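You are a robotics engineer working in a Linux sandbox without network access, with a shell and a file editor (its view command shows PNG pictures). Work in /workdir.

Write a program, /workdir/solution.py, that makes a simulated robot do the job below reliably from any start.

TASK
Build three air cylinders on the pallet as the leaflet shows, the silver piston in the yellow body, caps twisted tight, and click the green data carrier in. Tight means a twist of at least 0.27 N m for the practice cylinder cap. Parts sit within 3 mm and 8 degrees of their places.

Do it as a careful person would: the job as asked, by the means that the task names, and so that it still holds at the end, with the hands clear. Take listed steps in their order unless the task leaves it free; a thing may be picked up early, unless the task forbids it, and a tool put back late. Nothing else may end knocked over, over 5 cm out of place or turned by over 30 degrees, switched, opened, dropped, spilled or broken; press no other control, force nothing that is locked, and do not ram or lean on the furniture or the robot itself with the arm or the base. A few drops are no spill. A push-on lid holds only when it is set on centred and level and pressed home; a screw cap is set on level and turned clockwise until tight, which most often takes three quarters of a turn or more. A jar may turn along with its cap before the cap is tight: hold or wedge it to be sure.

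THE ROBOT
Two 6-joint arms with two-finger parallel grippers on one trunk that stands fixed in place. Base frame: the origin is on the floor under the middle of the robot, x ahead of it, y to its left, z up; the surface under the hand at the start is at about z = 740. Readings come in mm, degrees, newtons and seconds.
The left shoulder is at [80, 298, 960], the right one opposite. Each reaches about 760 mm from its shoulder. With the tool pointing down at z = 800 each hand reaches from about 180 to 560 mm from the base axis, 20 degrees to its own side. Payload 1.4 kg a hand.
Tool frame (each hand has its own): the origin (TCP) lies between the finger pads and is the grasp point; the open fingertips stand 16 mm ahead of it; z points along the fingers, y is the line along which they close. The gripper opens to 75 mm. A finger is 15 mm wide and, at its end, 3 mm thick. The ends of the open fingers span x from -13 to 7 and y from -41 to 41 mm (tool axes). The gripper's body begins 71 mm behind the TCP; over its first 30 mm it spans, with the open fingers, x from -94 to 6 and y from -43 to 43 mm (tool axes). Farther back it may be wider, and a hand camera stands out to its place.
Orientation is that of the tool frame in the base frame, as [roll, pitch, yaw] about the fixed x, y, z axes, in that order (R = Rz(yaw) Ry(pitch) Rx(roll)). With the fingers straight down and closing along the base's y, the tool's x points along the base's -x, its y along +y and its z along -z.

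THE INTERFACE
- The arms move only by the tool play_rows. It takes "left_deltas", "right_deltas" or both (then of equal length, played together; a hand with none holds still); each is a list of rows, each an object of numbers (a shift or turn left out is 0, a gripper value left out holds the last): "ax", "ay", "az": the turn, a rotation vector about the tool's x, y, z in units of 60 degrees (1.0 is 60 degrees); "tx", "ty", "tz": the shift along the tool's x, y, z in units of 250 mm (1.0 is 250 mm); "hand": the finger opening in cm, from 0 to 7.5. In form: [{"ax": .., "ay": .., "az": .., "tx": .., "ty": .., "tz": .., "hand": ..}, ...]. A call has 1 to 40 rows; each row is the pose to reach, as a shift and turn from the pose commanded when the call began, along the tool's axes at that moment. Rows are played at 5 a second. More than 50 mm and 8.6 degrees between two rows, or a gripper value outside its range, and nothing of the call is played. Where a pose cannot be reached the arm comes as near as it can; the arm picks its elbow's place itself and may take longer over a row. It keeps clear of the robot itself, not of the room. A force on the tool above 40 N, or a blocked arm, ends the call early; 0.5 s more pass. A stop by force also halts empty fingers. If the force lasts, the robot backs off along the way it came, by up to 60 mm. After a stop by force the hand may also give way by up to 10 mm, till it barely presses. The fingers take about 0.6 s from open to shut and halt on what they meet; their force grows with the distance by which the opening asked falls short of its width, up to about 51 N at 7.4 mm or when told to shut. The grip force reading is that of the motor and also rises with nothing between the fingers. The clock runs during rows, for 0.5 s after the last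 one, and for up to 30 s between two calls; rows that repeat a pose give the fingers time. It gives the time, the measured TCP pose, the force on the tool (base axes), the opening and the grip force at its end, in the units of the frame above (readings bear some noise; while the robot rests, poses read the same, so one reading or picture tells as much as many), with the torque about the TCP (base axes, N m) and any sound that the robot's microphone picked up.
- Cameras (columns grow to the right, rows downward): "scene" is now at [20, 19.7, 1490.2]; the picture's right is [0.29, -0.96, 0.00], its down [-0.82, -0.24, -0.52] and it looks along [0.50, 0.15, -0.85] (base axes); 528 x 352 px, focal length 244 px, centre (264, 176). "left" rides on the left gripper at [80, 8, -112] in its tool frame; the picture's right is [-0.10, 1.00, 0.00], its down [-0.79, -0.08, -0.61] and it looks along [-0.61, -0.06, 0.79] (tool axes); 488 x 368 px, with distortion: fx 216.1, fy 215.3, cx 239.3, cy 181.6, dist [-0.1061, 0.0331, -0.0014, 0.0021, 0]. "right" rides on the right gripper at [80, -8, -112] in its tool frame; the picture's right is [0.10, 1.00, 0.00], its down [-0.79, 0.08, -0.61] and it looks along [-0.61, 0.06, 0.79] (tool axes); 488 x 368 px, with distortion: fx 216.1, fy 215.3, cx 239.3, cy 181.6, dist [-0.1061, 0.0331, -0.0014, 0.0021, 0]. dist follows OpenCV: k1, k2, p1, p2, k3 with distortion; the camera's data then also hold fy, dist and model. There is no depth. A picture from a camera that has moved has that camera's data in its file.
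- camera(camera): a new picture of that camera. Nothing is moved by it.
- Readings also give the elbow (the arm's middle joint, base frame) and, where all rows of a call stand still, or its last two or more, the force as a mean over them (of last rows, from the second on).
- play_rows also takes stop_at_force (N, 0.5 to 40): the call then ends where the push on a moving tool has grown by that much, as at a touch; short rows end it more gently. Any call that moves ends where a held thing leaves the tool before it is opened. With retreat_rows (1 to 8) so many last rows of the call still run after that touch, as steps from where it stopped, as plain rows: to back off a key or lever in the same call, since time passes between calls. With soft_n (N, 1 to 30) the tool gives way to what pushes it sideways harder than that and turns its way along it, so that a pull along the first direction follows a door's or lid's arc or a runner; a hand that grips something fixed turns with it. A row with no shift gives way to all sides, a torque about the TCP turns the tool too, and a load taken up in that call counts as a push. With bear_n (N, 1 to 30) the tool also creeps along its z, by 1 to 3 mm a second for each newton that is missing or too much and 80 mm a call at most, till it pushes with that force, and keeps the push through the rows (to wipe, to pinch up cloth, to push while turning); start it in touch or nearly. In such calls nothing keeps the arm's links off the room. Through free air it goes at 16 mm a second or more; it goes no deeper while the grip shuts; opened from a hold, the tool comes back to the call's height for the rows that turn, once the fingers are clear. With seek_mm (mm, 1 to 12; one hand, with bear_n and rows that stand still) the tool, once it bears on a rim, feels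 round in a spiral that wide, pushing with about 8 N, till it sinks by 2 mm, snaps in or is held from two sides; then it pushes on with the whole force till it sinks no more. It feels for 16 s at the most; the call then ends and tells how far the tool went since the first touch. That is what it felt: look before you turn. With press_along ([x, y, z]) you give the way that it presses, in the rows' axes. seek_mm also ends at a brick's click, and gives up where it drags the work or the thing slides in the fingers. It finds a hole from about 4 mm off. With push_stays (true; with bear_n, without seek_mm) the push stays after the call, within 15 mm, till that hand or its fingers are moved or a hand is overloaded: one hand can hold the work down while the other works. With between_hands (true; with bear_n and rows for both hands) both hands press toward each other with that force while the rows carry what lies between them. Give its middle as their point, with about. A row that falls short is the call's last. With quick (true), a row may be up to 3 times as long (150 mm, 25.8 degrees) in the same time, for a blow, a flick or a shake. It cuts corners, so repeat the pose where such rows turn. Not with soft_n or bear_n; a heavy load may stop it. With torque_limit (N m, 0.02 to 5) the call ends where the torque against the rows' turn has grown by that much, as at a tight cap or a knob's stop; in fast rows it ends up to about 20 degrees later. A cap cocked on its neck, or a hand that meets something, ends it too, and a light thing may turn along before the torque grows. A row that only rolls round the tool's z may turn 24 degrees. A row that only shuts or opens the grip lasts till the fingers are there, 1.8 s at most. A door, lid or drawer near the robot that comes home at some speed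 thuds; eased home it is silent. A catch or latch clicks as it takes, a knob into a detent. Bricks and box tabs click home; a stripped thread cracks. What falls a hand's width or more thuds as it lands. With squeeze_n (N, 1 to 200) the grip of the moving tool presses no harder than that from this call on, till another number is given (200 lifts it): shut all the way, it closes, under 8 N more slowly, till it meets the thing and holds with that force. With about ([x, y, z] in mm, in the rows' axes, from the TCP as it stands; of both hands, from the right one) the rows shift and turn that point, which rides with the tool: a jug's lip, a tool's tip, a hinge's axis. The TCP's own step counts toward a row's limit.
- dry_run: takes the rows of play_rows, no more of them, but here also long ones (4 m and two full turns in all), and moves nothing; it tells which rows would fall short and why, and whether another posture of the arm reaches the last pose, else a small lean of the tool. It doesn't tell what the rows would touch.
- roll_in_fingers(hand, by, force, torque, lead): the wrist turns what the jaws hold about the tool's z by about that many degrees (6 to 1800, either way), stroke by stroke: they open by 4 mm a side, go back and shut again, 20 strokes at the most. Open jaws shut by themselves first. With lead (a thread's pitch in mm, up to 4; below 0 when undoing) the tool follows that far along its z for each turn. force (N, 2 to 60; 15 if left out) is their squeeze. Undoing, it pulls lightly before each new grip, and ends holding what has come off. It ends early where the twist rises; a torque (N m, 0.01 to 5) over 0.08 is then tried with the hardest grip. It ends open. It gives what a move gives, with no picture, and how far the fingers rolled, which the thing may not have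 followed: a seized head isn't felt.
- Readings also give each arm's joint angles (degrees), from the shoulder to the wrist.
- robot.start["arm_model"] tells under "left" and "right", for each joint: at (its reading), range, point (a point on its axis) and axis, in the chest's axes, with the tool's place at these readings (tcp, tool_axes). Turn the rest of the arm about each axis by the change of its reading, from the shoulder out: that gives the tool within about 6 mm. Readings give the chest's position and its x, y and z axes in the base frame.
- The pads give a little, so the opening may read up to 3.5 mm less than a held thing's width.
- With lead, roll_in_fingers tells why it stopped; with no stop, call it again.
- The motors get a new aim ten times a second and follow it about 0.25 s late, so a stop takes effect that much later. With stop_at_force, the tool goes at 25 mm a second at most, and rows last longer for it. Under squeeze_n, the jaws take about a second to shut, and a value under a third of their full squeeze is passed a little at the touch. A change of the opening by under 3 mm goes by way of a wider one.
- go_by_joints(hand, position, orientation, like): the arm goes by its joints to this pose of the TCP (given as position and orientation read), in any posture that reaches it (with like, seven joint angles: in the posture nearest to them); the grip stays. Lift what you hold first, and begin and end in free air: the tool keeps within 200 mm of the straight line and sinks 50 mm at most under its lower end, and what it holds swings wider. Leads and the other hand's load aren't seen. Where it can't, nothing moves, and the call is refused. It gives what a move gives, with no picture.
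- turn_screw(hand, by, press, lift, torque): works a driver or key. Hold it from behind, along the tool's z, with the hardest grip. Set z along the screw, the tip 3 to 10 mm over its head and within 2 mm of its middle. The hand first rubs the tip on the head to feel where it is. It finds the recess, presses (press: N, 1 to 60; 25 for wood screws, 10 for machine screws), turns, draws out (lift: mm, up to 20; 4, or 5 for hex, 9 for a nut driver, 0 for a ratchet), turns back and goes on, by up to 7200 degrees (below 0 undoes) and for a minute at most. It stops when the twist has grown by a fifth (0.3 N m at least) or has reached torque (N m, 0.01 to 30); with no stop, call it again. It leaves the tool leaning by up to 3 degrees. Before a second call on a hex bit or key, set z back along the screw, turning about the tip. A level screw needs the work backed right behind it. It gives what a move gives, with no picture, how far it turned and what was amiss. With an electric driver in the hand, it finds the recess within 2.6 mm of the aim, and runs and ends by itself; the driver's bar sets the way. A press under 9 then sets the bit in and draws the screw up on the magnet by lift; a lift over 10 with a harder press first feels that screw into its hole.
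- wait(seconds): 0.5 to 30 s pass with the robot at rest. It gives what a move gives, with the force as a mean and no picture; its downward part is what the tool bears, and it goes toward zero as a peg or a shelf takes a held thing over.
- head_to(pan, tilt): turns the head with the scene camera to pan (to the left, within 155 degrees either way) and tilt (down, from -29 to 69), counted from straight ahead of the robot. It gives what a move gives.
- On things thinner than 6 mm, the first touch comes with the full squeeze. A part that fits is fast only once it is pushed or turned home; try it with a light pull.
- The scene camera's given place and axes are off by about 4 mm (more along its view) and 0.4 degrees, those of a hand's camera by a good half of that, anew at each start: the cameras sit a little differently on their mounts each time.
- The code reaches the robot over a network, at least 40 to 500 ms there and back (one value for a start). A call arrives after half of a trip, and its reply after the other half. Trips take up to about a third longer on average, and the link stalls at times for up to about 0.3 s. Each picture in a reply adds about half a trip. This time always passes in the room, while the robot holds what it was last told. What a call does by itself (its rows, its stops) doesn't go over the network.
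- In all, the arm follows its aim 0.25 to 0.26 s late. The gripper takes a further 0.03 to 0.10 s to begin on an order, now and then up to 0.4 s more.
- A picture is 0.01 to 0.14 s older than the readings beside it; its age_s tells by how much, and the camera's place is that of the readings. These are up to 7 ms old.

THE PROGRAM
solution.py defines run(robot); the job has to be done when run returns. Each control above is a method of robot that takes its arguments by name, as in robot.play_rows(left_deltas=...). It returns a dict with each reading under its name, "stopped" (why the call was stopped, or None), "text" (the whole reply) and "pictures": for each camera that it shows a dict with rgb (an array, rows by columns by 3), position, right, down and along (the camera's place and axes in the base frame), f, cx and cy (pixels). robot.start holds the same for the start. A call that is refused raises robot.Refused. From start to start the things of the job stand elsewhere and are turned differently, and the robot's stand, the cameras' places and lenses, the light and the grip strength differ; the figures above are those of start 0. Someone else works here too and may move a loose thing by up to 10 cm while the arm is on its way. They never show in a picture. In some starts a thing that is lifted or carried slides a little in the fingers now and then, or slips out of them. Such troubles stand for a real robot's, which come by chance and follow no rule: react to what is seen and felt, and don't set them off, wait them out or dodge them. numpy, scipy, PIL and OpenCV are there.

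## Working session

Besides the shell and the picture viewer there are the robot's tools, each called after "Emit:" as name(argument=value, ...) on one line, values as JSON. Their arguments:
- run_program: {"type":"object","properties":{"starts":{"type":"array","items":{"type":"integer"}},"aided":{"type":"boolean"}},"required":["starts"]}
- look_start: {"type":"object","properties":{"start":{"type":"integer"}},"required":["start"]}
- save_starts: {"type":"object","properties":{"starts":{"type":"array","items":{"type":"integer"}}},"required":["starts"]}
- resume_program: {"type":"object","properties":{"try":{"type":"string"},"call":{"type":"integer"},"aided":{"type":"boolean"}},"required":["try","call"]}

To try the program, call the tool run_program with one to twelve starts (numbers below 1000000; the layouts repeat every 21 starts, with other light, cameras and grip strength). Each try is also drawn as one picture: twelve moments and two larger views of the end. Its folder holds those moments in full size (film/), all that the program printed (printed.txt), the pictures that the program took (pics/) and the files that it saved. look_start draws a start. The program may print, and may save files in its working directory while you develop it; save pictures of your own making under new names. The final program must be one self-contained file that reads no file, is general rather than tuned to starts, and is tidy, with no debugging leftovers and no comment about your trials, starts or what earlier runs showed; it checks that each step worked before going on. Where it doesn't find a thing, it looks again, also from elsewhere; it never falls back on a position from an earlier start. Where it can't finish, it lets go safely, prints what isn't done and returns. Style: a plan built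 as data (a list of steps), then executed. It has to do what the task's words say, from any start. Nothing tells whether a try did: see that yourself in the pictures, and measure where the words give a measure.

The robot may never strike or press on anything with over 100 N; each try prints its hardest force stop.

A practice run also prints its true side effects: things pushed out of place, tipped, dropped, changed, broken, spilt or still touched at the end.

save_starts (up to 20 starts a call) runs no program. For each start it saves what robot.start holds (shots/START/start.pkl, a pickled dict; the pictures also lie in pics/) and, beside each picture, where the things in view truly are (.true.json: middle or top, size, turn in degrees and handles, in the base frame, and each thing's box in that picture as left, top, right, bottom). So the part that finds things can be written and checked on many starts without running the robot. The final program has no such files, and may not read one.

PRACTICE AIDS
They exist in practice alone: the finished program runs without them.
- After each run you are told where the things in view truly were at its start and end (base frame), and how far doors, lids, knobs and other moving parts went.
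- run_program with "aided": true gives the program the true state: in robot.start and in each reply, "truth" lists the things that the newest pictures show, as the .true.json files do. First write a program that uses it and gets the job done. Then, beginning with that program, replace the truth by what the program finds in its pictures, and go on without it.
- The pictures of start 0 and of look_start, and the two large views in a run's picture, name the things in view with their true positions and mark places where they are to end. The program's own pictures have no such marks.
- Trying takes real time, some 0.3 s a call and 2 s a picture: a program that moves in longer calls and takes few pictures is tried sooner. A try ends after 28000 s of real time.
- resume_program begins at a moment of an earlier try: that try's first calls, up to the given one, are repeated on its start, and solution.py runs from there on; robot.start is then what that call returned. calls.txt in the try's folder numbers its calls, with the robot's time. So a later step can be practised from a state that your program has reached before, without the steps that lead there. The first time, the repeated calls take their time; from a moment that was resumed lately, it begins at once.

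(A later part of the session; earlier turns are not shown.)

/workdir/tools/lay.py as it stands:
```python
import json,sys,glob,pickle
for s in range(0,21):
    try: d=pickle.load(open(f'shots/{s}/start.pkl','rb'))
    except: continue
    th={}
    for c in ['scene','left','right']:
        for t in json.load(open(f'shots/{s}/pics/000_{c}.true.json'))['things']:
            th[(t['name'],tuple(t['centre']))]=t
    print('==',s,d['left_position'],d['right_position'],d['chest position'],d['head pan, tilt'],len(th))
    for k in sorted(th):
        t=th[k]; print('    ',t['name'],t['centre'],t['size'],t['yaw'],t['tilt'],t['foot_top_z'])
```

```bash
cd /workdir; python3 tools/lay.py | tail -n +131 | grep -v "cylinder cap" | sed 's/practice //; s/\.0//g'
```

```text
     yellow cylinder body [648, 431, 755] [48, 48, 30] -134 0 [740, 770]
== 8 [271.3, 444.2, 960.9] [250.3, -481.1, 994.5] [0.1, -0, 960.1] [-2, 66.9] 15
     black piston [401, -108, 754] [23, 23, 28] -22 0 [740, 768]
     black piston [444, -297, 754] [23, 23, 28] 18 0 [740, 768]
     cylinder shell board [533, 317, 753] [220, 160, 27] -97 0 [740, 767]
     data carrier [461, -360, 750] [20, 20, 20] -104 0 [740, 759]
     pallet [470, 75, 754] [220, 120, 28] 176 0 [740, 768]
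     spring [512, -348, 750] [20, 20, 20] -100 0 [740, 760]
     spring [558, -335, 750] [20, 20, 20] 25 0 [740, 760]
     spring [617, 19, 750] [20, 20, 20] -72 0 [740, 760]
     red cylinder body [649, 341, 755] [48, 48, 30] -34 0 [740, 770]
     silver piston [360, -66, 754] [20, 20, 28] 44 0 [740, 768]
     white cylinder body [371, 228, 755] [48, 48, 30] -37 0 [740, 770]
     yellow cylinder body [370, 302, 755] [48, 48, 30] -178 0 [740, 770]
== 9 [268.7, 453.3, 962.4] [256.6, -468.2, 962.8] [0.1, 0.1, 960] [15.9, 62.8] 14
     black piston [413, -269, 754] [23, 23, 28] 46 0 [740, 768]
     black piston [612, -57, 754] [23, 23, 28] -90 0 [740, 768]
     cylinder shell board [519, 333, 753] [220, 160, 27] -89 0 [740, 767]
     data carrier [391, -74, 750] [20, 20, 20] 168 0 [740, 759]
     pallet [419, 70, 754] [220, 120, 28] 2 0 [740, 768]
     spring [378, -34, 750] [20, 20, 20] -33 0 [740, 760]
     spring [612, -195, 750] [20, 20, 20] 4 0 [740, 760]
     red cylinder body [650, 338, 755] [48, 48, 30] 4 0 [740, 770]
     silver piston [632, -158, 754] [20, 20, 28] -6 0 [740, 768]
     white cylinder body [597, 163, 755] [48, 48, 30] 91 0 [740, 770]
     yellow cylinder body [379, 232, 755] [48, 48, 30] -159 0 [740, 770]
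== 10 [251.8, 471, 960.1] [304.5, -132.4, 963.7] [-0, -0, 959.9] [14.7, 59.3] 16
     black piston [449, -258, 754] [23, 23, 28] 142 0 [740, 768]
     black piston [609, -192, 754] [23, 23, 28] 5 0 [740, 768]
     cylinder shell board [516, 419, 753] [220, 160, 27] -90 0 [740, 767]
     data carrier [615, 110, 750] [20, 20, 20] 122 0 [740, 759]
     piston and spring board [510, -105, 747] [200, 160, 14] -90 0 [740, 754]
     pallet [490, 137, 754] [220, 120, 28] -96 0 [740, 768]
     spring [363, -52, 750] [20, 20, 20] -7 0 [740, 760]
     spring [372, -189, 750] [20, 20, 20] 148 0 [740, 760]
     spring [530, -228, 750] [20, 20, 20] -121 0 [740, 760]
     red cylinder body [370, 250, 755] [48, 48, 30] 58 0 [740, 770]
     silver piston [404, -95, 754] [20, 20, 28] -96 0 [740, 768]
     white cylinder body [404, 376, 755] [48, 48, 30] 132 0 [740, 770]
     yellow cylinder body [411, 545, 755] [48, 48, 30] -164 0 [740, 770]
== 11 [316.7, 238.6, 963.1] [265.4, -74.3, 1015.2] [-0, -0.1, 960.2] [26.3, 59.5] 16
     black piston [372, 79, 754] [23, 23, 28] -142 0 [740, 768]
     black piston [647, -86, 754] [23, 23, 28] -40 0 [740, 768]
     cylinder shell board [510, 435, 753] [220, 160, 27] -90 0 [740, 767]
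     data carrier [599, 195, 750] [20, 20, 20] -130 0 [740, 759]
     piston and spring board [510, -55, 747] [200, 160, 14] -90 0 [740, 754]
     pallet [490, 185, 754] [220, 120, 28] -90 0 [740, 768]
     spring [420, -11, 750] [20, 20, 20] -11 0 [740, 760]
     spring [426, -190, 750] [20, 20, 20] 129 0 [740, 760]
     spring [606, 137, 750] [20, 20, 20] 132 0 [740, 760]
     red cylinder body [384, 449, 755] [48, 48, 30] 10 0 [740, 770]
     silver piston [517, -195, 754] [20, 20, 28] -27 0 [740, 768]
     white cylinder body [376, 208, 755] [48, 48, 30] 142 0 [740, 770]
     yellow cylinder body [390, 523, 755] [48, 48, 30] -22 0 [740, 770]
== 12 [357.2, 288, 962.8] [287.8, -419.9, 959.9] [-0, 0.2, 960] [0.4, 56.3] 15
     black piston [421, -69, 754] [23, 23, 28] -168 0 [740, 768]
     black piston [517, -223, 754] [23, 23, 28] 145 0 [740, 768]
     cylinder shell board [542, 381, 753] [220, 160, 27] -91 0 [740, 767]
     data carrier [650, -141, 750] [20, 20, 20] 34 0 [740, 759]
     pallet [558, 141, 754] [220, 120, 28] -91 0 [740, 768]
     spring [424, -122, 750] [20, 20, 20] -166 0 [740, 760]
     spring [432, 119, 750] [20, 20, 20] 159 0 [740, 760]
     spring [649, 45, 750] [20, 20, 20] 123 0 [740, 760]
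     red cylinder body [428, 356, 755] [48, 48, 30] -131 0 [740, 770]
     silver piston [442, -181, 754] [20, 20, 28] 15 0 [740, 768]
     white cylinder body [579, 540, 755] [48, 48, 30] -7 0 [740, 770]
     yellow cylinder body [412, 222, 755] [48, 48, 30] -169 0 [740, 770]
== 13 [231.4, 502.7, 960.2] [270.3, -52.2, 962.6] [0, 0.1, 960] [8.8, 58.4] 15
     black piston [383, 127, 754] [23, 23, 28] 54 0 [740, 768]
     black piston [467, -210, 754] [23, 23, 28] -47 0 [740, 768]
     cylinder shell board [537, 453, 753] [220, 160, 27] -89 0 [740, 767]
     data carrier [613, 97, 750] [20, 20, 20] 146 0 [740, 759]
     piston and spring board [537, -66, 747] [200, 160, 14] -92 0 [740, 754]
     pallet [500, 175, 754] [220, 120, 28] -91 0 [740, 768]
     spring [383, -158, 750] [20, 20, 20] 115 0 [740, 760]
     spring [424, -177, 750] [20, 20, 20] 178 0 [740, 760]
     red cylinder body [369, 228, 755] [48, 48, 30] -23 0 [740, 770]
     silver piston [383, 41, 754] [20, 20, 28] 137 0 [740, 768]
     white cylinder body [391, 420, 755] [48, 48, 30] 134 0 [740, 770]
     yellow cylinder body [489, 611, 755] [48, 48, 30] -70 0 [740, 770]
== 14 [277.3, 435.2, 960.9] [351.6, -188.4, 965.2] [-0, 0.1, 960] [6, 59.1] 15
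     black piston [408, -184, 754] [23, 23, 28] 140 0 [740, 768]
     black piston [447, 176, 754] [23, 23, 28] -80 0 [740, 768]
     cylinder shell board [536, 359, 753] [220, 160, 27] -95 0 [740, 767]
     data carrier [573, 50, 750] [20, 20, 20] 73 0 [740, 759]
     piston and spring board [533, -163, 747] [200, 160, 14] -96 0 [740, 754]
     pallet [429, 49, 754] [220, 120, 28] -2 0 [740, 768]
     spring [399, -79, 750] [20, 20, 20] -49 0 [740, 760]
     spring [458, -312, 750] [20, 20, 20] 126 0 [740, 760]
     red cylinder body [626, 495, 755] [48, 48, 30] 67 0 [740, 770]
     silver piston [388, -272, 754] [20, 20, 28] 167 0 [740, 768]
     white cylinder body [380, 324, 755] [48, 48, 30] -44 0 [740, 770]
     yellow cylinder body [559, 181, 755] [48, 48, 30] -44 0 [740, 770]
== 15 [348.7, 191.5, 964.4] [266.5, -63.5, 990] [-0.1, -0.1, 960.1] [10.3, 58.1] 16
     black piston [383, -279, 754] [23, 23, 28] 126 0 [740, 768]
     black piston [604, -79, 754] [23, 23, 28] 134 0 [740, 768]
     cylinder shell board [525, 330, 753] [220, 160, 27] -89 0 [740, 767]
     data carrier [443, 39, 750] [20, 20, 20] -81 0 [740, 759]
     piston and spring board [510, -155, 747] [200, 160, 14] -90 0 [740, 754]
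     pallet [552, 77, 754] [220, 120, 28] 92 0 [740, 768]
     spring [384, -167, 750] [20, 20, 20] -91 90 [736, 764]
     spring [407, -93, 750] [20, 20, 20] 107 0 [740, 760]
     spring [443, 124, 750] [20, 20, 20] -107 0 [740, 760]
     red cylinder body [534, 484, 755] [48, 48, 30] -176 0 [740, 770]
     silver piston [396, -35, 754] [20, 20, 28] -11 0 [740, 768]
     white cylinder body [656, 353, 755] [48, 48, 30] -133 0 [740, 770]
     yellow cylinder body [375, 213, 755] [48, 48, 30] -24 0 [740, 770]
== 16 [262.8, 456.9, 962.5] [252.4, -96.6, 1016] [-0.2, 0, 960] [12.3, 59.3] 15
     black piston [495, 158, 754] [23, 23, 28] 57 0 [740, 768]
     black piston [621, -168, 754] [23, 23, 28] -173 0 [740, 768]
     cylinder shell board [510, 335, 753] [220, 160, 27] -90 0 [740, 767]
     data carrier [571, 144, 750] [20, 20, 20] -125 0 [740, 759]
     piston and spring board [510, -155, 747] [200, 160, 14] -90 0 [740, 754]
     pallet [437, 35, 754] [220, 120, 28] 5 0 [740, 768]
     spring [389, -81, 750] [20, 20, 20] 133 0 [740, 760]
     spring [589, -17, 750] [20, 20, 20] 121 0 [740, 760]
     red cylinder body [445, 484, 755] [48, 48, 30] 110 0 [740, 770]
     silver piston [439, -301, 754] [20, 20, 28] -125 0 [740, 768]
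     white cylinder body [379, 211, 755] [48, 48, 30] -15 0 [740, 770]
     yellow cylinder body [640, 371, 755] [48, 48, 30] 117 0 [740, 770]
== 17 [257, 470.3, 960.4] [269.7, -454.8, 1019] [0.1, 0, 960] [7, 68.8] 14
     black piston [373, 230, 754] [23, 23, 28] -140 0 [740, 768]
     black piston [448, -327, 754] [23, 23, 28] 22 0 [740, 768]
     cylinder shell board [510, 335, 753] [220, 160, 27] -90 0 [740, 767]
     data carrier [417, -171, 750] [20, 20, 20] -179 0 [740, 759]
     pallet [498, 79, 754] [220, 120, 28] -88 0 [740, 768]
     spring [363, -62, 750] [20, 20, 20] -123 0 [740, 760]
     spring [398, -110, 750] [20, 20, 20] -153 0 [740, 760]
     spring [630, -158, 750] [20, 20, 20] 57 0 [740, 760]
     red cylinder body [446, 508, 755] [48, 48, 30] -170 0 [740, 770]
     white cylinder body [636, 461, 755] [48, 48, 30] -112 0 [740, 770]
     yellow cylinder body [620, 356, 755] [48, 48, 30] 23 0 [740, 770]
== 18 [251.9, 472.2, 960.2] [308.6, -123.3, 963.8] [0.1, 0.1, 960] [15.4, 58.5] 14
     black piston [405, -18, 754] [23, 23, 28] 49 0 [740, 768]
     black piston [581, 124, 754] [23, 23, 28] 125 0 [740, 768]
     cylinder shell board [526, 385, 753] [220, 160, 27] -88 0 [740, 767]
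     piston and spring board [510, -105, 747] [200, 160, 14] -90 0 [740, 754]
     pallet [483, 138, 754] [220, 120, 28] -91 0 [740, 768]
     spring [376, 72, 750] [20, 20, 20] -81 0 [740, 760]
     spring [426, -238, 750] [20, 20, 20] 100 0 [740, 760]
     red cylinder body [361, 196, 755] [48, 48, 30] -71 0 [740, 770]
     silver piston [589, 13, 754] [20, 20, 28] -95 0 [740, 768]
     white cylinder body [384, 412, 755] [48, 48, 30] 85 0 [740, 770]
     yellow cylinder body [525, 557, 755] [48, 48, 30] -165 0 [740, 770]
== 19 [260.8, 460.5, 962.3] [351.2, -188.4, 964.3] [0.1, -0, 960.1] [14.3, 53.5] 15
     black piston [522, -44, 754] [23, 23, 28] 140 0 [740, 768]
     cylinder shell board [478, 338, 753] [220, 160, 27] -82 0 [740, 767]
     data carrier [449, -35, 750] [20, 20, 20] -23 0 [740, 759]
     piston and spring board [501, -157, 747] [200, 160, 14] -91 0 [740, 754]
     pallet [506, 125, 754] [220, 120, 28] -10 0 [740, 768]
     spring [385, -172, 750] [20, 20, 20] -164 0 [740, 760]
     spring [389, -49, 750] [20, 20, 20] -140 0 [740, 760]
     spring [450, -294, 750] [20, 20, 20] -70 0 [740, 760]
     red cylinder body [374, 281, 755] [48, 48, 30] 126 0 [740, 770]
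     silver piston [387, -110, 754] [20, 20, 28] 158 0 [740, 768]
     white cylinder body [405, 474, 755] [48, 48, 30] 126 0 [740, 770]
     yellow cylinder body [628, 395, 755] [48, 48, 30] 154 0 [740, 770]
== 20 [241.3, 482.7, 1014.4] [268.7, -74.6, 1002.4] [-0.2, 0.2, 960] [13.2, 59.2] 15
     black piston [598, 3, 754] [23, 23, 28] 164 0 [740, 768]
     black piston [609, 92, 754] [23, 23, 28] -27 0 [740, 768]
     cylinder shell board [523, 380, 753] [220, 160, 27] -96 0 [740, 767]
     data carrier [526, -277, 750] [20, 20, 20] -15 0 [740, 759]
     piston and spring board [517, -106, 747] [200, 160, 14] -94 0 [740, 754]
     pallet [462, 137, 754] [220, 120, 28] 90 0 [740, 768]
     spring [398, -208, 750] [20, 20, 20] 116 0 [740, 760]
     spring [531, -218, 750] [20, 20, 20] -157 0 [740, 760]
     red cylinder body [514, 555, 755] [48, 48, 30] -79 0 [740, 770]
     silver piston [389, -86, 754] [20, 20, 28] -142 0 [740, 768]
     white cylinder body [365, 374, 755] [48, 48, 30] -73 0 [740, 770]
     yellow cylinder body [591, 552, 755] [48, 48, 30] -55 0 [740, 770]
```

Emit:
look_start(start=3)

```text
time: 0.0
left_position: [249.7, 471.4, 960.8]
left_orientation: [-179.7, -1.6, -179.3]
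left_contact_force: [-0.5, 0.4, -0.2]
left_moment: [0.01, 0.02, 0.08]
left_gripper_width: 75.1
left_gripper_force: 0.0
left_joint angles: [-36.0, 5.4, 0.0, 103.6, 72.4, 90.6, -35.3]
left_elbow: [95.9, 325.9, 1223.1]
right_position: [269.9, -450.2, 986.5]
right_orientation: [-179.5, -1.0, 179.2]
right_contact_force: [1.0, -0.3, 0.3]
right_moment: [0.0, 0.02, 0.02]
right_gripper_width: 75.1
right_gripper_force: 0.1
right_joint angles: [-30.2, 5.6, 0.0, 97.4, 77.6, 90.9, -29.4]
right_elbow: [99.9, -322.9, 1223.0]
chest position: [-0.1, 0.1, 960.0]
chest axes: [[1.0, 0.0, 0.0], [0.0, 1.0, 0.0], [0.0, 0.0, 1.0]]
head pan, tilt: [1.7, 62.2]
pictures: runs/003_start3/pics/000_scene.png, runs/003_start3/pics/000_right.png, runs/003_start3/pics/000_left.png
```

```bash
cd /workdir; python3 - <<'E'
from PIL import Image
im=Image.open('runs/003_start3/pics/000_scene.png').resize((1584,1056),Image.LANCZOS); im.save('tmp/a.png')
im=Image.open('shots/9/pics/000_scene.png').crop((160,0,360,220)).resize((1400,1540),Image.LANCZOS); im.save('tmp/b.png')
E
```

```text
(no output)
```

View /workdir/tmp/a.png

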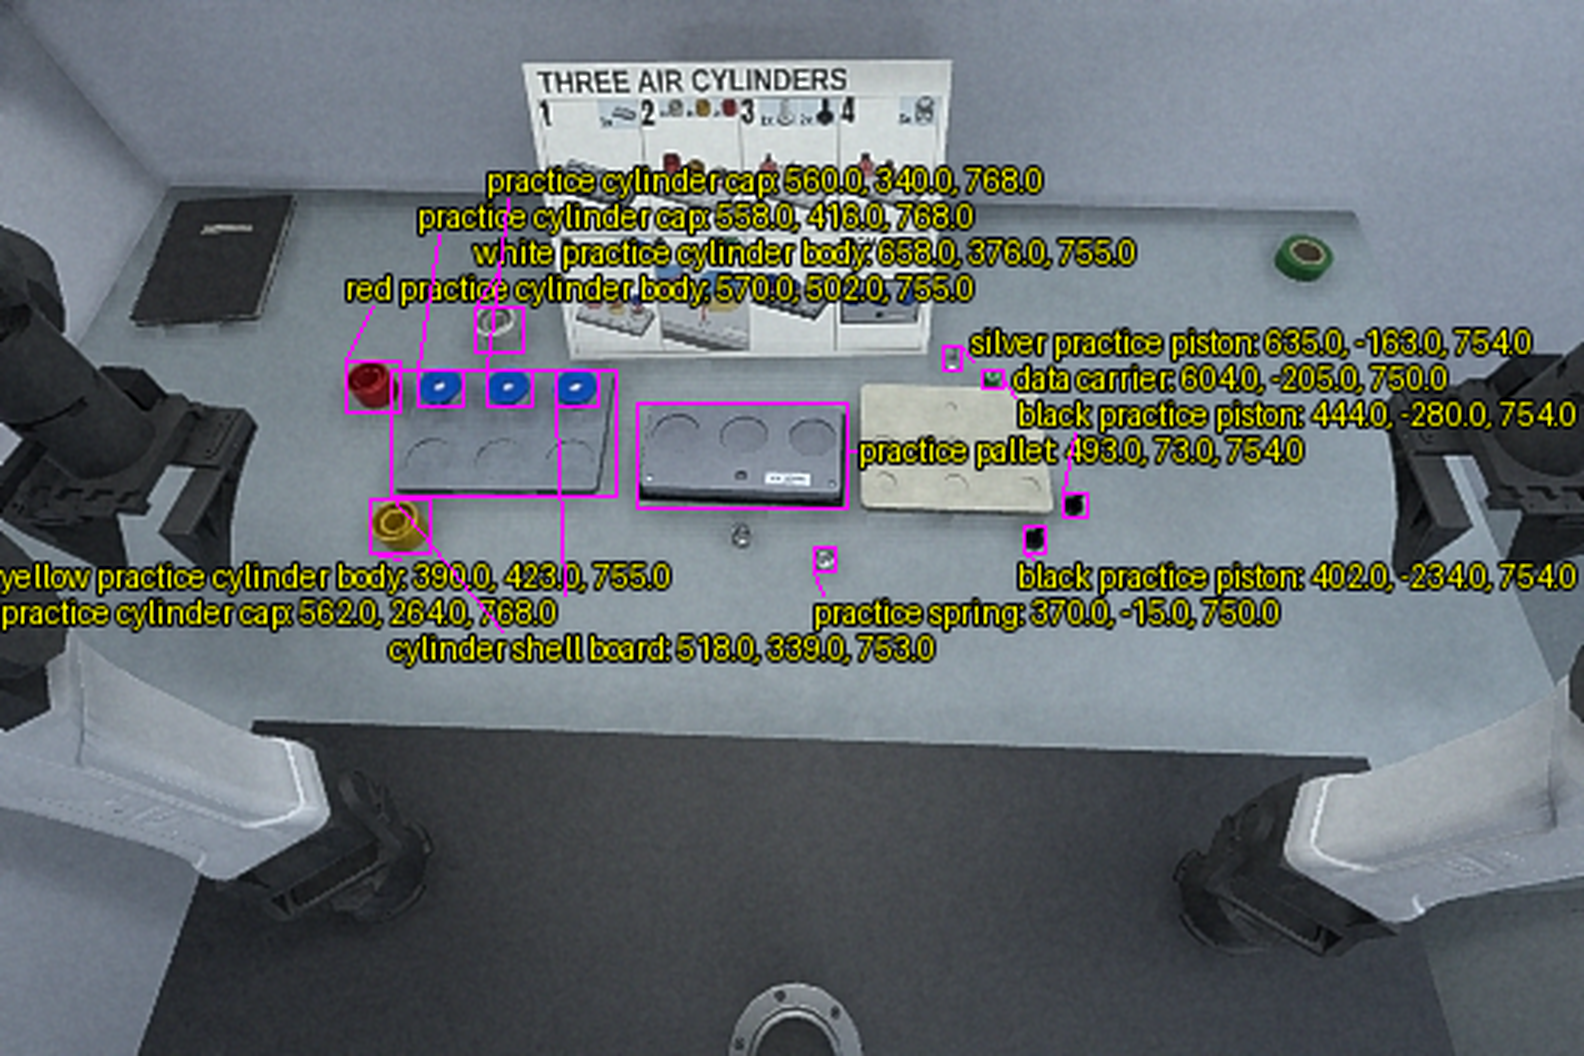

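View /workdir/tmp/b.png

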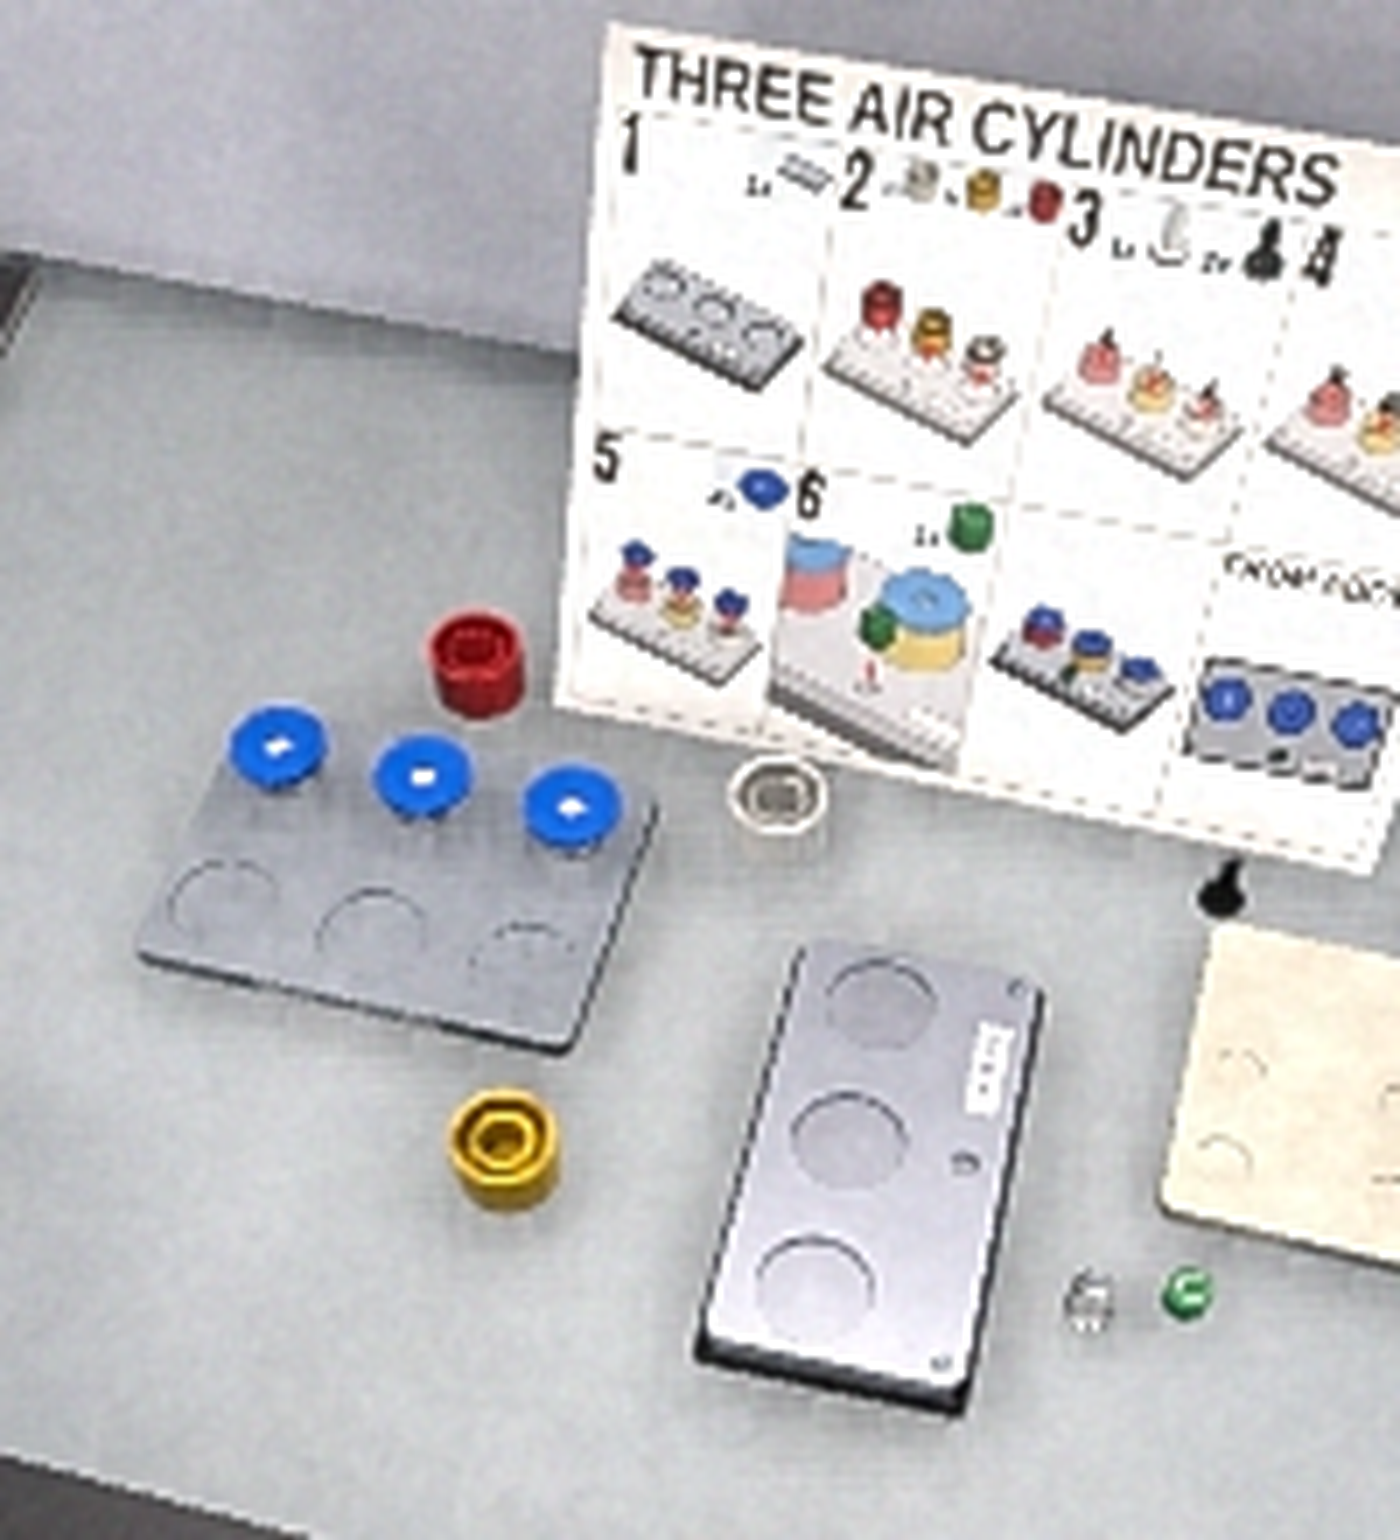

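```bash
cd /workdir; python3 - <<'E'
from PIL import Image
import pickle, numpy as np, cv2
W=np.zeros((5*300,5*380,3),np.uint8)
for s in range(21):
    d=pickle.load(open(f'shots/{s}/start.pkl','rb')); p=d['pictures']['scene']; im=p['rgb']
    g=im.min(2); 
    # leaflet = biggest bright blob near x=700
    def proj(P):
        v=np.array(P)-p['position']; return (p['cx']+p['f']*v@p['right']/(v@p['along']), p['cy']+p['f']*v@p['down']/(v@p['along']))
    u,v=proj([720,60,870])
    x0=int(max(0,u-95)); y0=int(max(0,v-75))
    c=im[y0:y0+150,x0:x0+190]
    c=cv2.resize(c,(380,300),interpolation=cv2.INTER_CUBIC)
    W[(s//5)*300:(s//5+1)*300,(s%5)*380:(s%5+1)*380]=c
Image.fromarray(W).save('tmp/a.png')
E
```

```text
(no output)
```

View /workdir/tmp/a.png

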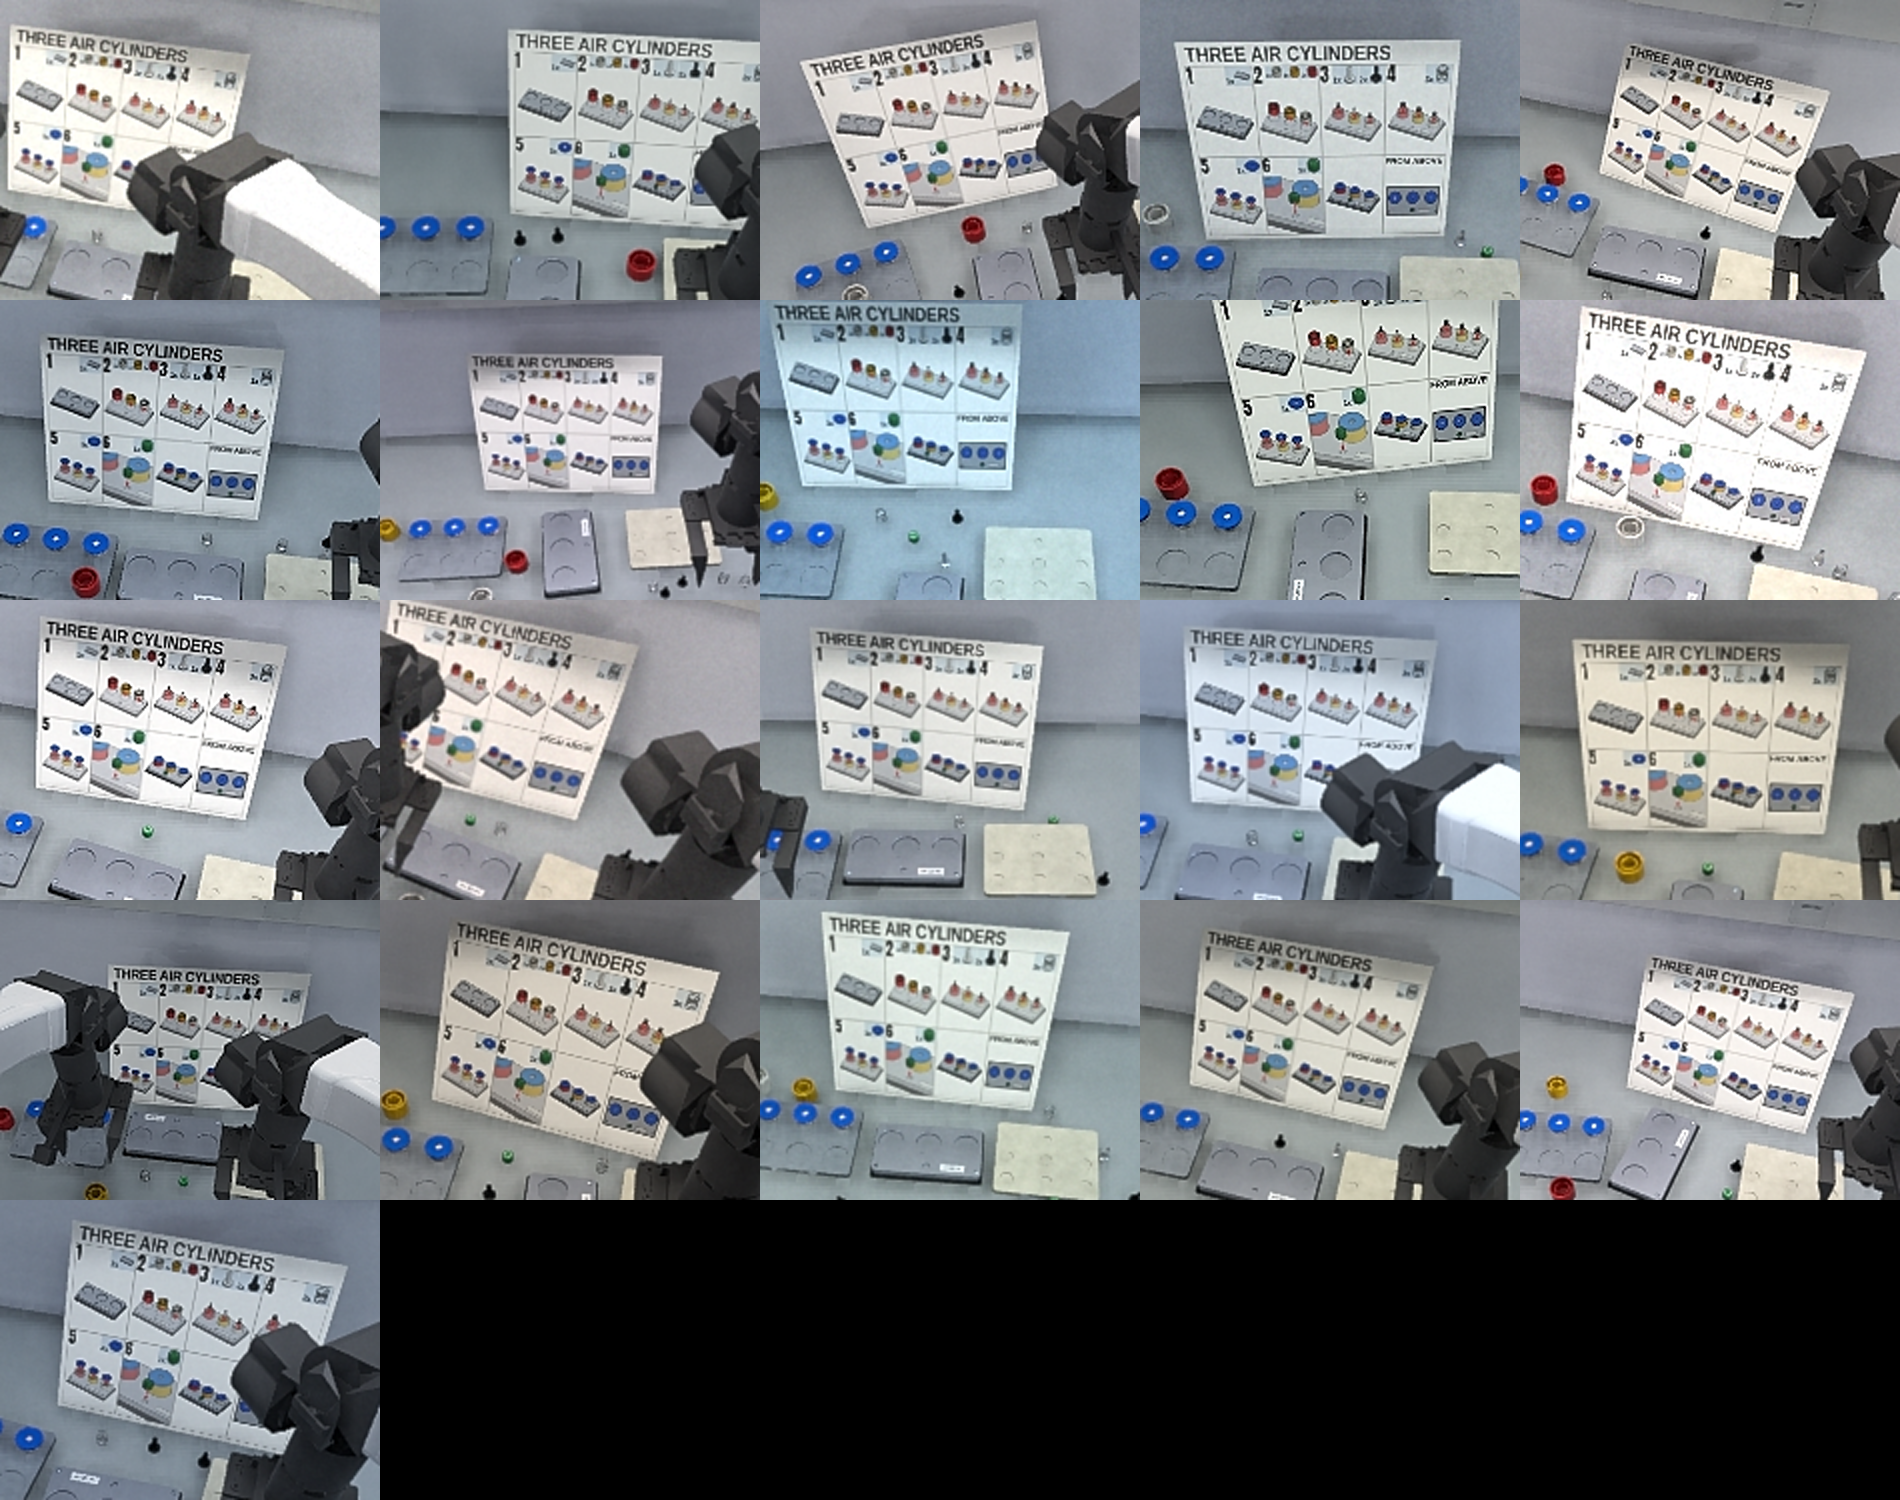

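```bash
cd /workdir; cat > tools/kin.py <<'E'
import numpy as np
from scipy.spatial.transform import Rotation as Rot
J=[0,1,3,4,5,6]
def rv(v): return Rot.from_rotvec(v).as_matrix()
def rpy(o): return Rot.from_euler('xyz',o,degrees=True).as_matrix()
def to_rpy(R): return Rot.from_matrix(R).as_euler('xyz',degrees=True)
def axrot(a,t):
    K=np.array([[0,-a[2],a[1]],[a[2],0,-a[0]],[-a[1],a[0],0]])
    return np.eye(3)+np.sin(t)*K+(1-np.cos(t))*K@K
class Arm:
    def __init__(s,start,hand):
        m=start['arm_model'][hand]; c=np.array(start['chest position'])
        s.q0=np.radians(np.array(m['at'])[J]); s.lim=np.radians(np.array(m['range'])[J])
        s.pt=np.array(m['point'])[J]+c; a=np.array(m['axis'])[J]; s.ax=a/np.linalg.norm(a,axis=1)[:,None]
        s.p0=np.array(m['tcp'])+c; s.R0=Rot.from_matrix(np.array(m['tool_axes']).T).as_matrix()
    def chain(s,q):
        R=np.eye(3);t=np.zeros(3);P=[];A=[]
        for i in range(6):
            P.append(R@s.pt[i]+t);A.append(R@s.ax[i])
            r=axrot(s.ax[i],q[i]-s.q0[i]); t=t+R@(s.pt[i]-r@s.pt[i]); R=R@r
        return R@s.p0+t,R@s.R0,np.array(P),np.array(A)
    def fk(s,q): return s.chain(q)[:2]
    def jac(s,q):
        p,R,P,A=s.chain(q); return p,R,np.vstack([np.cross(A,p-P).T,A.T])
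    def ik(s,p,R,q=None):
        if q is None:
            q=np.radians([0,30,80,60,90,0.]); 
            az=np.arctan2(p[1]-s.pt[0][1],p[0]-s.pt[0][0]); q[0]=az*s.ax[0][2]
        q=q.copy(); W=np.array([1,1,1,200,200,200.])
        for i in range(60):
            pp,RR,Jm=s.jac(q); e=np.r_[p-pp,Rot.from_matrix(R@RR.T).as_rotvec()]*W
            if np.linalg.norm(e)<0.05: return q,True
            Jw=Jm*W[:,None]; d=np.linalg.solve(Jw.T@Jw+25*np.eye(6),Jw.T@e)
            d*=min(1,0.4/np.abs(d).max()); q=np.clip(q+d,s.lim[:,0],s.lim[:,1])
        return q,False
DOWN=np.diag([-1.,1,-1])
def tool(yaw,tilt=0):
    return rv([0,0,np.radians(yaw)])@rv([0,-np.radians(tilt),0])@DOWN
E
python3 - <<'E'
import sys; sys.path.insert(0,'/workdir/tools')
from kin import *
import pickle
np.set_printoptions(precision=1,suppress=True,linewidth=200)
d=pickle.load(open('/workdir/shots/0/start.pkl','rb'))
for h in ['left','right']:
  A=Arm(d,h)
  for s in range(1,6):
    e=pickle.load(open(f'/workdir/shots/{s}/start.pkl','rb'))
    p,R=A.fk(np.radians(np.array(e[h+'_joint angles'])[J])); print(h,p-e[h+'_position'],np.degrees(Rot.from_matrix(R@rpy(e[h+'_orientation']).T).as_rotvec()))
A=Arm(d,'left')
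p,R,P,Ax=A.chain(np.radians([0,0,90,0,90,0])); print(p,R,P,Ax,sep='\n')
for z in [755,800,850]:
  for tilt in [-20,-10,0,10,20,30,40]:
    out=[]
    for yaw in [0,30,60,90,115]:
        rs=[r for r in range(100,760,5) if A.ik(np.array([60+r,300,z]),tool(yaw,tilt))[1]]
        out.append((min(rs),max(rs)) if rs else None)
    print(z,tilt,out)
E
```

```text
left [ 0.2 -0.1 -0.1] [ 0.   0.1 -0. ]
left [-0.4  0.1 -0.2] [ 0. -0. -0.]
left [ 0.1  0.1 -0. ] [-0.  -0.1 -0. ]
left [-0.1  0.1 -0.2] [-0. -0. -0.]
left [ 0.  -0.2 -0.4] [ 0.  0. -0.]
right [-0.1  0.1 -0. ] [-0.1 -0.   0. ]
right [-0.3 -0.1  0.1] [0.  0.1 0. ]
right [ 0.1 -0.1  0.2] [ 0. -0. -0.]
right [-0.3  0.   0.4] [ 0.  -0.   0.1]
right [-0.2  0.3  0.4] [ 0.  -0.   0.1]
[ 565.3  300.  1240.2]
[[ 0. -0.  1.]
 [ 0.  1.  0.]
 [-1.  0.  0.]]
[[  60.   300.   919.2]
 [  80.   299.9  960.1]
 [  80.   300.  1224.1]
 [ 325.   300.  1284.1]
 [ 398.9  300.  1323.7]
 [ 434.3  300.  1284.2]]
[[ 0.  0. -1.]
 [-0.  1.  0.]
 [-0.  1. -0.]
 [-0.  1. -0.]
 [-0. -0.  1.]
 [-1. -0. -0.]]
755 -20 [(100, 405), (100, 420), (100, 460), (100, 520), (100, 575)]
755 -10 [(100, 450), (100, 460), (100, 485), (100, 525), (105, 565)]
755 0 [(100, 490), (100, 495), (100, 510), (100, 530), (110, 550)]
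755 10 [(100, 530), (100, 530), (100, 530), (100, 530), (100, 535)]
755 20 [(140, 575), (135, 570), (115, 555), (100, 530), (515, 515)]
755 30 [(185, 615), (170, 605), (120, 570), (100, 525), None]
755 40 [(230, 655), (205, 640), (100, 590), (180, 520), None]
800 -20 [(100, 395), (100, 410), (100, 455), (100, 515), (100, 570)]
800 -10 [(100, 440), (100, 450), (100, 480), (100, 520), (100, 560)]
800 0 [(100, 485), (100, 490), (100, 505), (100, 525), (100, 545)]
800 10 [(100, 525), (100, 525), (100, 525), (100, 525), (100, 525)]
800 20 [(100, 570), (100, 565), (100, 545), (100, 525), None]
800 30 [(155, 610), (130, 600), (100, 565), (100, 520), None]
800 40 [(210, 650), (175, 635), (100, 585), (180, 515), None]
850 -20 [(100, 370), (100, 385), (100, 435), (100, 505), (100, 565)]
850 -10 [(100, 425), (100, 435), (100, 465), (100, 510), (100, 550)]
850 0 [(100, 470), (100, 480), (100, 495), (100, 515), (100, 535)]
850 10 [(100, 515), (100, 515), (100, 515), (100, 515), (100, 510)]
850 20 [(100, 560), (100, 550), (100, 535), (100, 515), None]
850 30 [(100, 600), (100, 590), (100, 555), (100, 510), None]
850 40 [(115, 645), (100, 625), (100, 575), (180, 500), None]
```

```bash
cd /workdir; cat > tools/base.py <<'E'
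import pickle, time
np.set_printoptions(precision=2,suppress=True,linewidth=200)
LOG=[]
class Hand:
    def __init__(s,robot,name):
        s.r=robot; s.n=name; s.arm=Arm(robot.start,name) if 'arm_model' in robot.start else None
        s.last=robot.start; s.p,s.R=s.read()
    def read(s,r=None):
        r=r or s.last; return np.array(r[s.n+'_position'],float),rpy(r[s.n+'_orientation'])
    def row(s,p,R,hand=None):
        t=s.R.T@(p-s.p)/250; a=np.degrees(Rot.from_matrix(s.R.T@R).as_rotvec())/60
        d=dict(tx=t[0],ty=t[1],tz=t[2],ax=a[0],ay=a[1],az=a[2])
        if hand is not None: d['hand']=hand/10
        return {k:float(v) for k,v in d.items()}
    def move(s,p,R=None,hand=None,step=30,astep=7,hold=1,**kw):
        p=np.array(p,float); R=s.R if R is None else R
        w=Rot.from_matrix(R@s.R.T).as_rotvec()
        n=max(1,int(np.ceil(max(np.linalg.norm(p-s.p)/step,np.degrees(np.linalg.norm(w))/astep))))
        rows=[s.row(s.p+(p-s.p)*i/n,rv(w*i/n)@s.R,hand) for i in range(1,n+1)]
        rows+=[rows[-1]]*hold
        r=s.r.play_rows(**{s.n+'_deltas':rows},**kw); s.last=r
        s.p,s.R=p,R
        pp,RR=s.read()
        print(s.n,'t',r['time'],'to',p,'err',pp-p,np.degrees(Rot.from_matrix(RR@R.T).as_rotvec()),'F',r[s.n+'_contact_force'],'w',r[s.n+'_gripper_width'],r['stopped'],list(r['pictures']))
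        return r
    def shot(s,tag,cam=None):
        r=s.r.camera(camera=cam or s.n); LOG.append((tag,r)); return r
def save(): pickle.dump(LOG,open('log.pkl','wb'))
def truth(robot):
    return {(t['name'],tuple(t['centre'])):t for t in robot.start['truth']}
E
cat > tmp/e1.py <<'E'
def run(robot):
    L=Hand(robot,'left'); Rr=Hand(robot,'right')
    print(robot.start['truth'] if isinstance(robot.start['truth'],dict) else robot.start['truth'][:1])
    r=L.shot('scene','scene'); print(r.keys()); print(r['text'])
    r=L.move([450,300,900],tool(-20,20)); print(r['text'])
    L.move([560,170,900],tool(-10,45)); L.shot('leaf1')
    L.move([600,170,930],tool(-10,45)); L.shot('leaf1')
    L.move([600,60,930],tool(-15,45)); L.shot('leaf2')
    L.move([600,60,850],tool(-15,45)); L.shot('leaf3')
    L.move([600,170,850],tool(-10,45)); L.shot('leaf4')
    L.move([470,110,850],tool(-20,0)); L.shot('pal')
    L.move([470,110,800],tool(-20,0)); L.shot('pal')
    L.move([450,80,800],tool(-20,0)); L.shot('pal')
    L.move([400,70,830],tool(-20,0)); L.shot('spring')
    L.move([393,70,775],tool(-20,0)); L.shot('spring')
    L.move([393,70,850],tool(-20,0))
    L.move([390,423,850],tool(20,0)); L.shot('yellow')
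    L.move([390,423,795],tool(20,0)); L.shot('yellow')
    L.move([390,423,795],tool(20,-20)); L.shot('yellow')
    L.move([390,423,850],tool(20,0))
    L.move([550,340,850],tool(0,15)); L.shot('cap')
    L.move([550,340,800],tool(0,15)); L.shot('cap')
    L.move([520,340,800],tool(0,40)); L.shot('cap')
    L.move([400,400,900],tool(0,0))
    Rr.move([402,-234,850],tool(10,0)); Rr.shot('black')
    Rr.move([402,-234,790],tool(10,0)); Rr.shot('black')
    Rr.move([402,-234,850],tool(10,0))
    Rr.move([600,-205,850],tool(10,30)); Rr.shot('carrier')
    Rr.move([610,-200,790],tool(10,30)); Rr.shot('carrier')
    Rr.move([500,-200,850],tool(10,10))
    save()
E
cat tools/kin.py tools/base.py tmp/e1.py > solution.py
```

```text
(no output)
```

Emit:
run_program(starts=[3], aided=true)

```text
start 3: the program ran to its end; ended at 50 s after 47 calls; force stops 0; side effects: none; picture: runs/004_start3/film.png
truly, at the start (base frame, mm): practice pallet middle [493.0, 73.0, 754.0], turned -90.0 degrees; red practice cylinder body middle [570.0, 502.0, 755.0], turned 139.0 degrees; black practice piston middle [402.0, -234.0, 754.0], turned -65.0 degrees; yellow practice cylinder body middle [390.0, 423.0, 755.0], turned 60.0 degrees; silver practice piston middle [635.0, -163.0, 754.0], turned 60.0 degrees; practice spring middle [370.0, -15.0, 750.0], turned 28.0 degrees; white practice cylinder body middle [658.0, 376.0, 755.0], turned 46.0 degrees; black practice piston middle [444.0, -280.0, 754.0], turned 72.0 degrees; practice spring middle [393.0, 70.0, 750.0], turned 173.0 degrees; practice cylinder cap middle [558.0, 416.0, 768.0], turned -89.0 degrees; practice cylinder cap middle [560.0, 340.0, 768.0], turned -89.0 degrees; practice cylinder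 cap middle [562.0, 264.0, 768.0], turned -89.0 degrees; data carrier middle [604.0, -205.0, 750.0], turned -91.0 degrees; cylinder shell board middle [518.0, 339.0, 753.0], turned -89.0 degrees
truly, at the end (base frame, mm): practice pallet middle [493.0, 73.0, 754.0], turned -90.0 degrees; red practice cylinder body middle [570.0, 502.0, 755.0], turned 139.0 degrees; black practice piston middle [402.0, -234.0, 754.0], turned -65.0 degrees; practice spring middle [516.0, -306.0, 750.0], turned 23.0 degrees; yellow practice cylinder body middle [390.0, 423.0, 755.0], turned 60.0 degrees; silver practice piston middle [635.0, -163.0, 754.0], turned 60.0 degrees; white practice cylinder body middle [658.0, 376.0, 755.0], turned 46.0 degrees; black practice piston middle [444.0, -280.0, 754.0], turned 72.0 degrees; practice cylinder cap middle [558.0, 416.0, 768.0], turned -89.0 degrees; practice cylinder cap middle [560.0, 340.0, 768.0], turned -89.0 degrees; practice cylinder cap middle [562.0, 264.0, 768.0], turned -89.0 degrees; data carrier middle [604.0, -205.0, 750.0], turned -91.0 degrees; piston and spring board middle [510.0, -155.0, 747.0], turned -90.0 degrees; cylinder shell board middle [518.0, 339.0, 753.0], turned -89.0 degrees; air cylinder leaflet middle [729.0, 80.0, 873.0], turned -87.0 degrees
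left t 8.5 to [600.  60. 930.] err [-1.1 -2.6  7.8] [-0.91 -1.2  -1.17] F [-11.6, 5.1, -2.9] w 75.1 None []
left t 10.2 to [600.  60. 850.] err [-0.4 -2.  12.2] [-0.34  0.09 -1.05] F [1.5, -0.6, 2.4] w 75.1 None []
left t 12.1 to [600. 170. 850.] err [ -3.1   4.  -16.2] [0.99 2.37 1.15] F [9.7, -3.8, -2.3] w 75.1 None []
left t 14.6 to [470. 110. 850.] err [4.6 2.3 6.1] [ 0.13 -1.97 -0.39] F [-13.7, 7.3, -1.6] w 75.1 None []
left t 16.0 to [470. 110. 800.] err [ 1.9  3.4 11.6] [ 0.64 -0.87 -0.4 ] F [1.5, -0.2, 2.6] w 75.1 None []
left t 17.5 to [450.  80. 800.] err [0.8 2.2 3.3] [ 0.73 -0.06 -0.7 ] F [5.9, -4.0, 1.4] w 75.1 None []
left t 19.0 to [400.  70. 830.] err [-2.2  4.7 -7. ] [ 1.49  1.15 -0.71] F [7.6, -5.3, -0.1] w 75.1 None []
left t 20.5 to [393.  70. 775.] err [ 4.3  2.2 13.3] [ 0.07 -0.98 -0.2 ] F [1.2, 0.5, 3.6] w 75.1 None []
left t 22.2 to [393.  70. 850.] err [  0.    5.2 -15.6] [ 1.22  0.72 -0.21] F [-0.7, 2.0, -2.7] w 75.1 None []
left t 25.5 to [390. 423. 850.] err [-3.   0.4  3.6] [ 1.03 -0.47  0.61] F [-8.3, -3.2, 0.7] w 75.1 None []
left t 27.0 to [390. 423. 795.] err [0.9 3.3 9.1] [ 0.96 -0.29  0.5 ] F [1.2, 0.1, 2.1] w 75.1 None []
left t 28.7 to [390. 423. 795.] err [2.3 3.1 1.7] [ 1.61 -1.64  0.18] F [-10.3, -4.0, 0.2] w 75.1 None []
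left t 30.4 to [390. 423. 850.] err [-3.2  1.1 -3.3] [-0.02  1.8   0.29] F [7.3, 2.0, 0.1] w 75.1 None []
left t 32.7 to [550. 340. 850.] err [-2.1  3.   7.8] [ 0.49 -0.4   1.03] F [-13.1, -1.2, -1.7] w 75.1 None []
left t 34.2 to [550. 340. 800.] err [-1.5  3.4 11.6] [ 0.48 -0.3   0.83] F [0.0, -0.2, 2.5] w 75.1 None []
left t 36.2 to [520. 340. 800.] err [ -6.8  -1.6 -14.7] [-0.01  3.1   0.4 ] F [7.4, -0.3, -3.2] w 75.1 None []
left t 38.5 to [400. 400. 900.] err [ 1.8 -4.7  1.2] [-0.79 -1.8   0.39] F [-7.3, -2.3, -1.5] w 75.1 None []
right t 41.4 to [ 402. -234.  850.] err [-7.9 -4.8  2.3] [-0.26  0.87  0.4 ] F [-7.0, -3.6, -1.1] w 75.1 None []
right t 42.8 to [ 402. -234.  790.] err [ 2.5 -2.3  7.9] [-0.05 -0.31  0.2 ] F [0.5, 0.3, 1.7] w 75.1 None []
right t 44.3 to [ 402. -234.  850.] err [-2.1 -3.3 -9.3] [-0.22  0.67  0.2 ] F [0.8, -0.8, -2.6] w 75.1 None []
right t 46.6 to [ 600. -205.  850.] err [-8.2  0.7  5.3] [-0.09  1.   -0.15] F [-11.9, -1.6, 1.1] w 75.1 None []
right t 48.3 to [ 610. -200.  790.] err [-2.4 -0.7 10.3] [ 0.07  0.11 -0.05] F [-3.5, -0.9, 1.6] w 75.1 None []
right t 50.4 to [ 500. -200.  850.] err [  6.7  -3.6 -13.2] [ 0.21 -0.06  0.53] F [11.0, 0.8, -1.3] w 75.1 None []
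```

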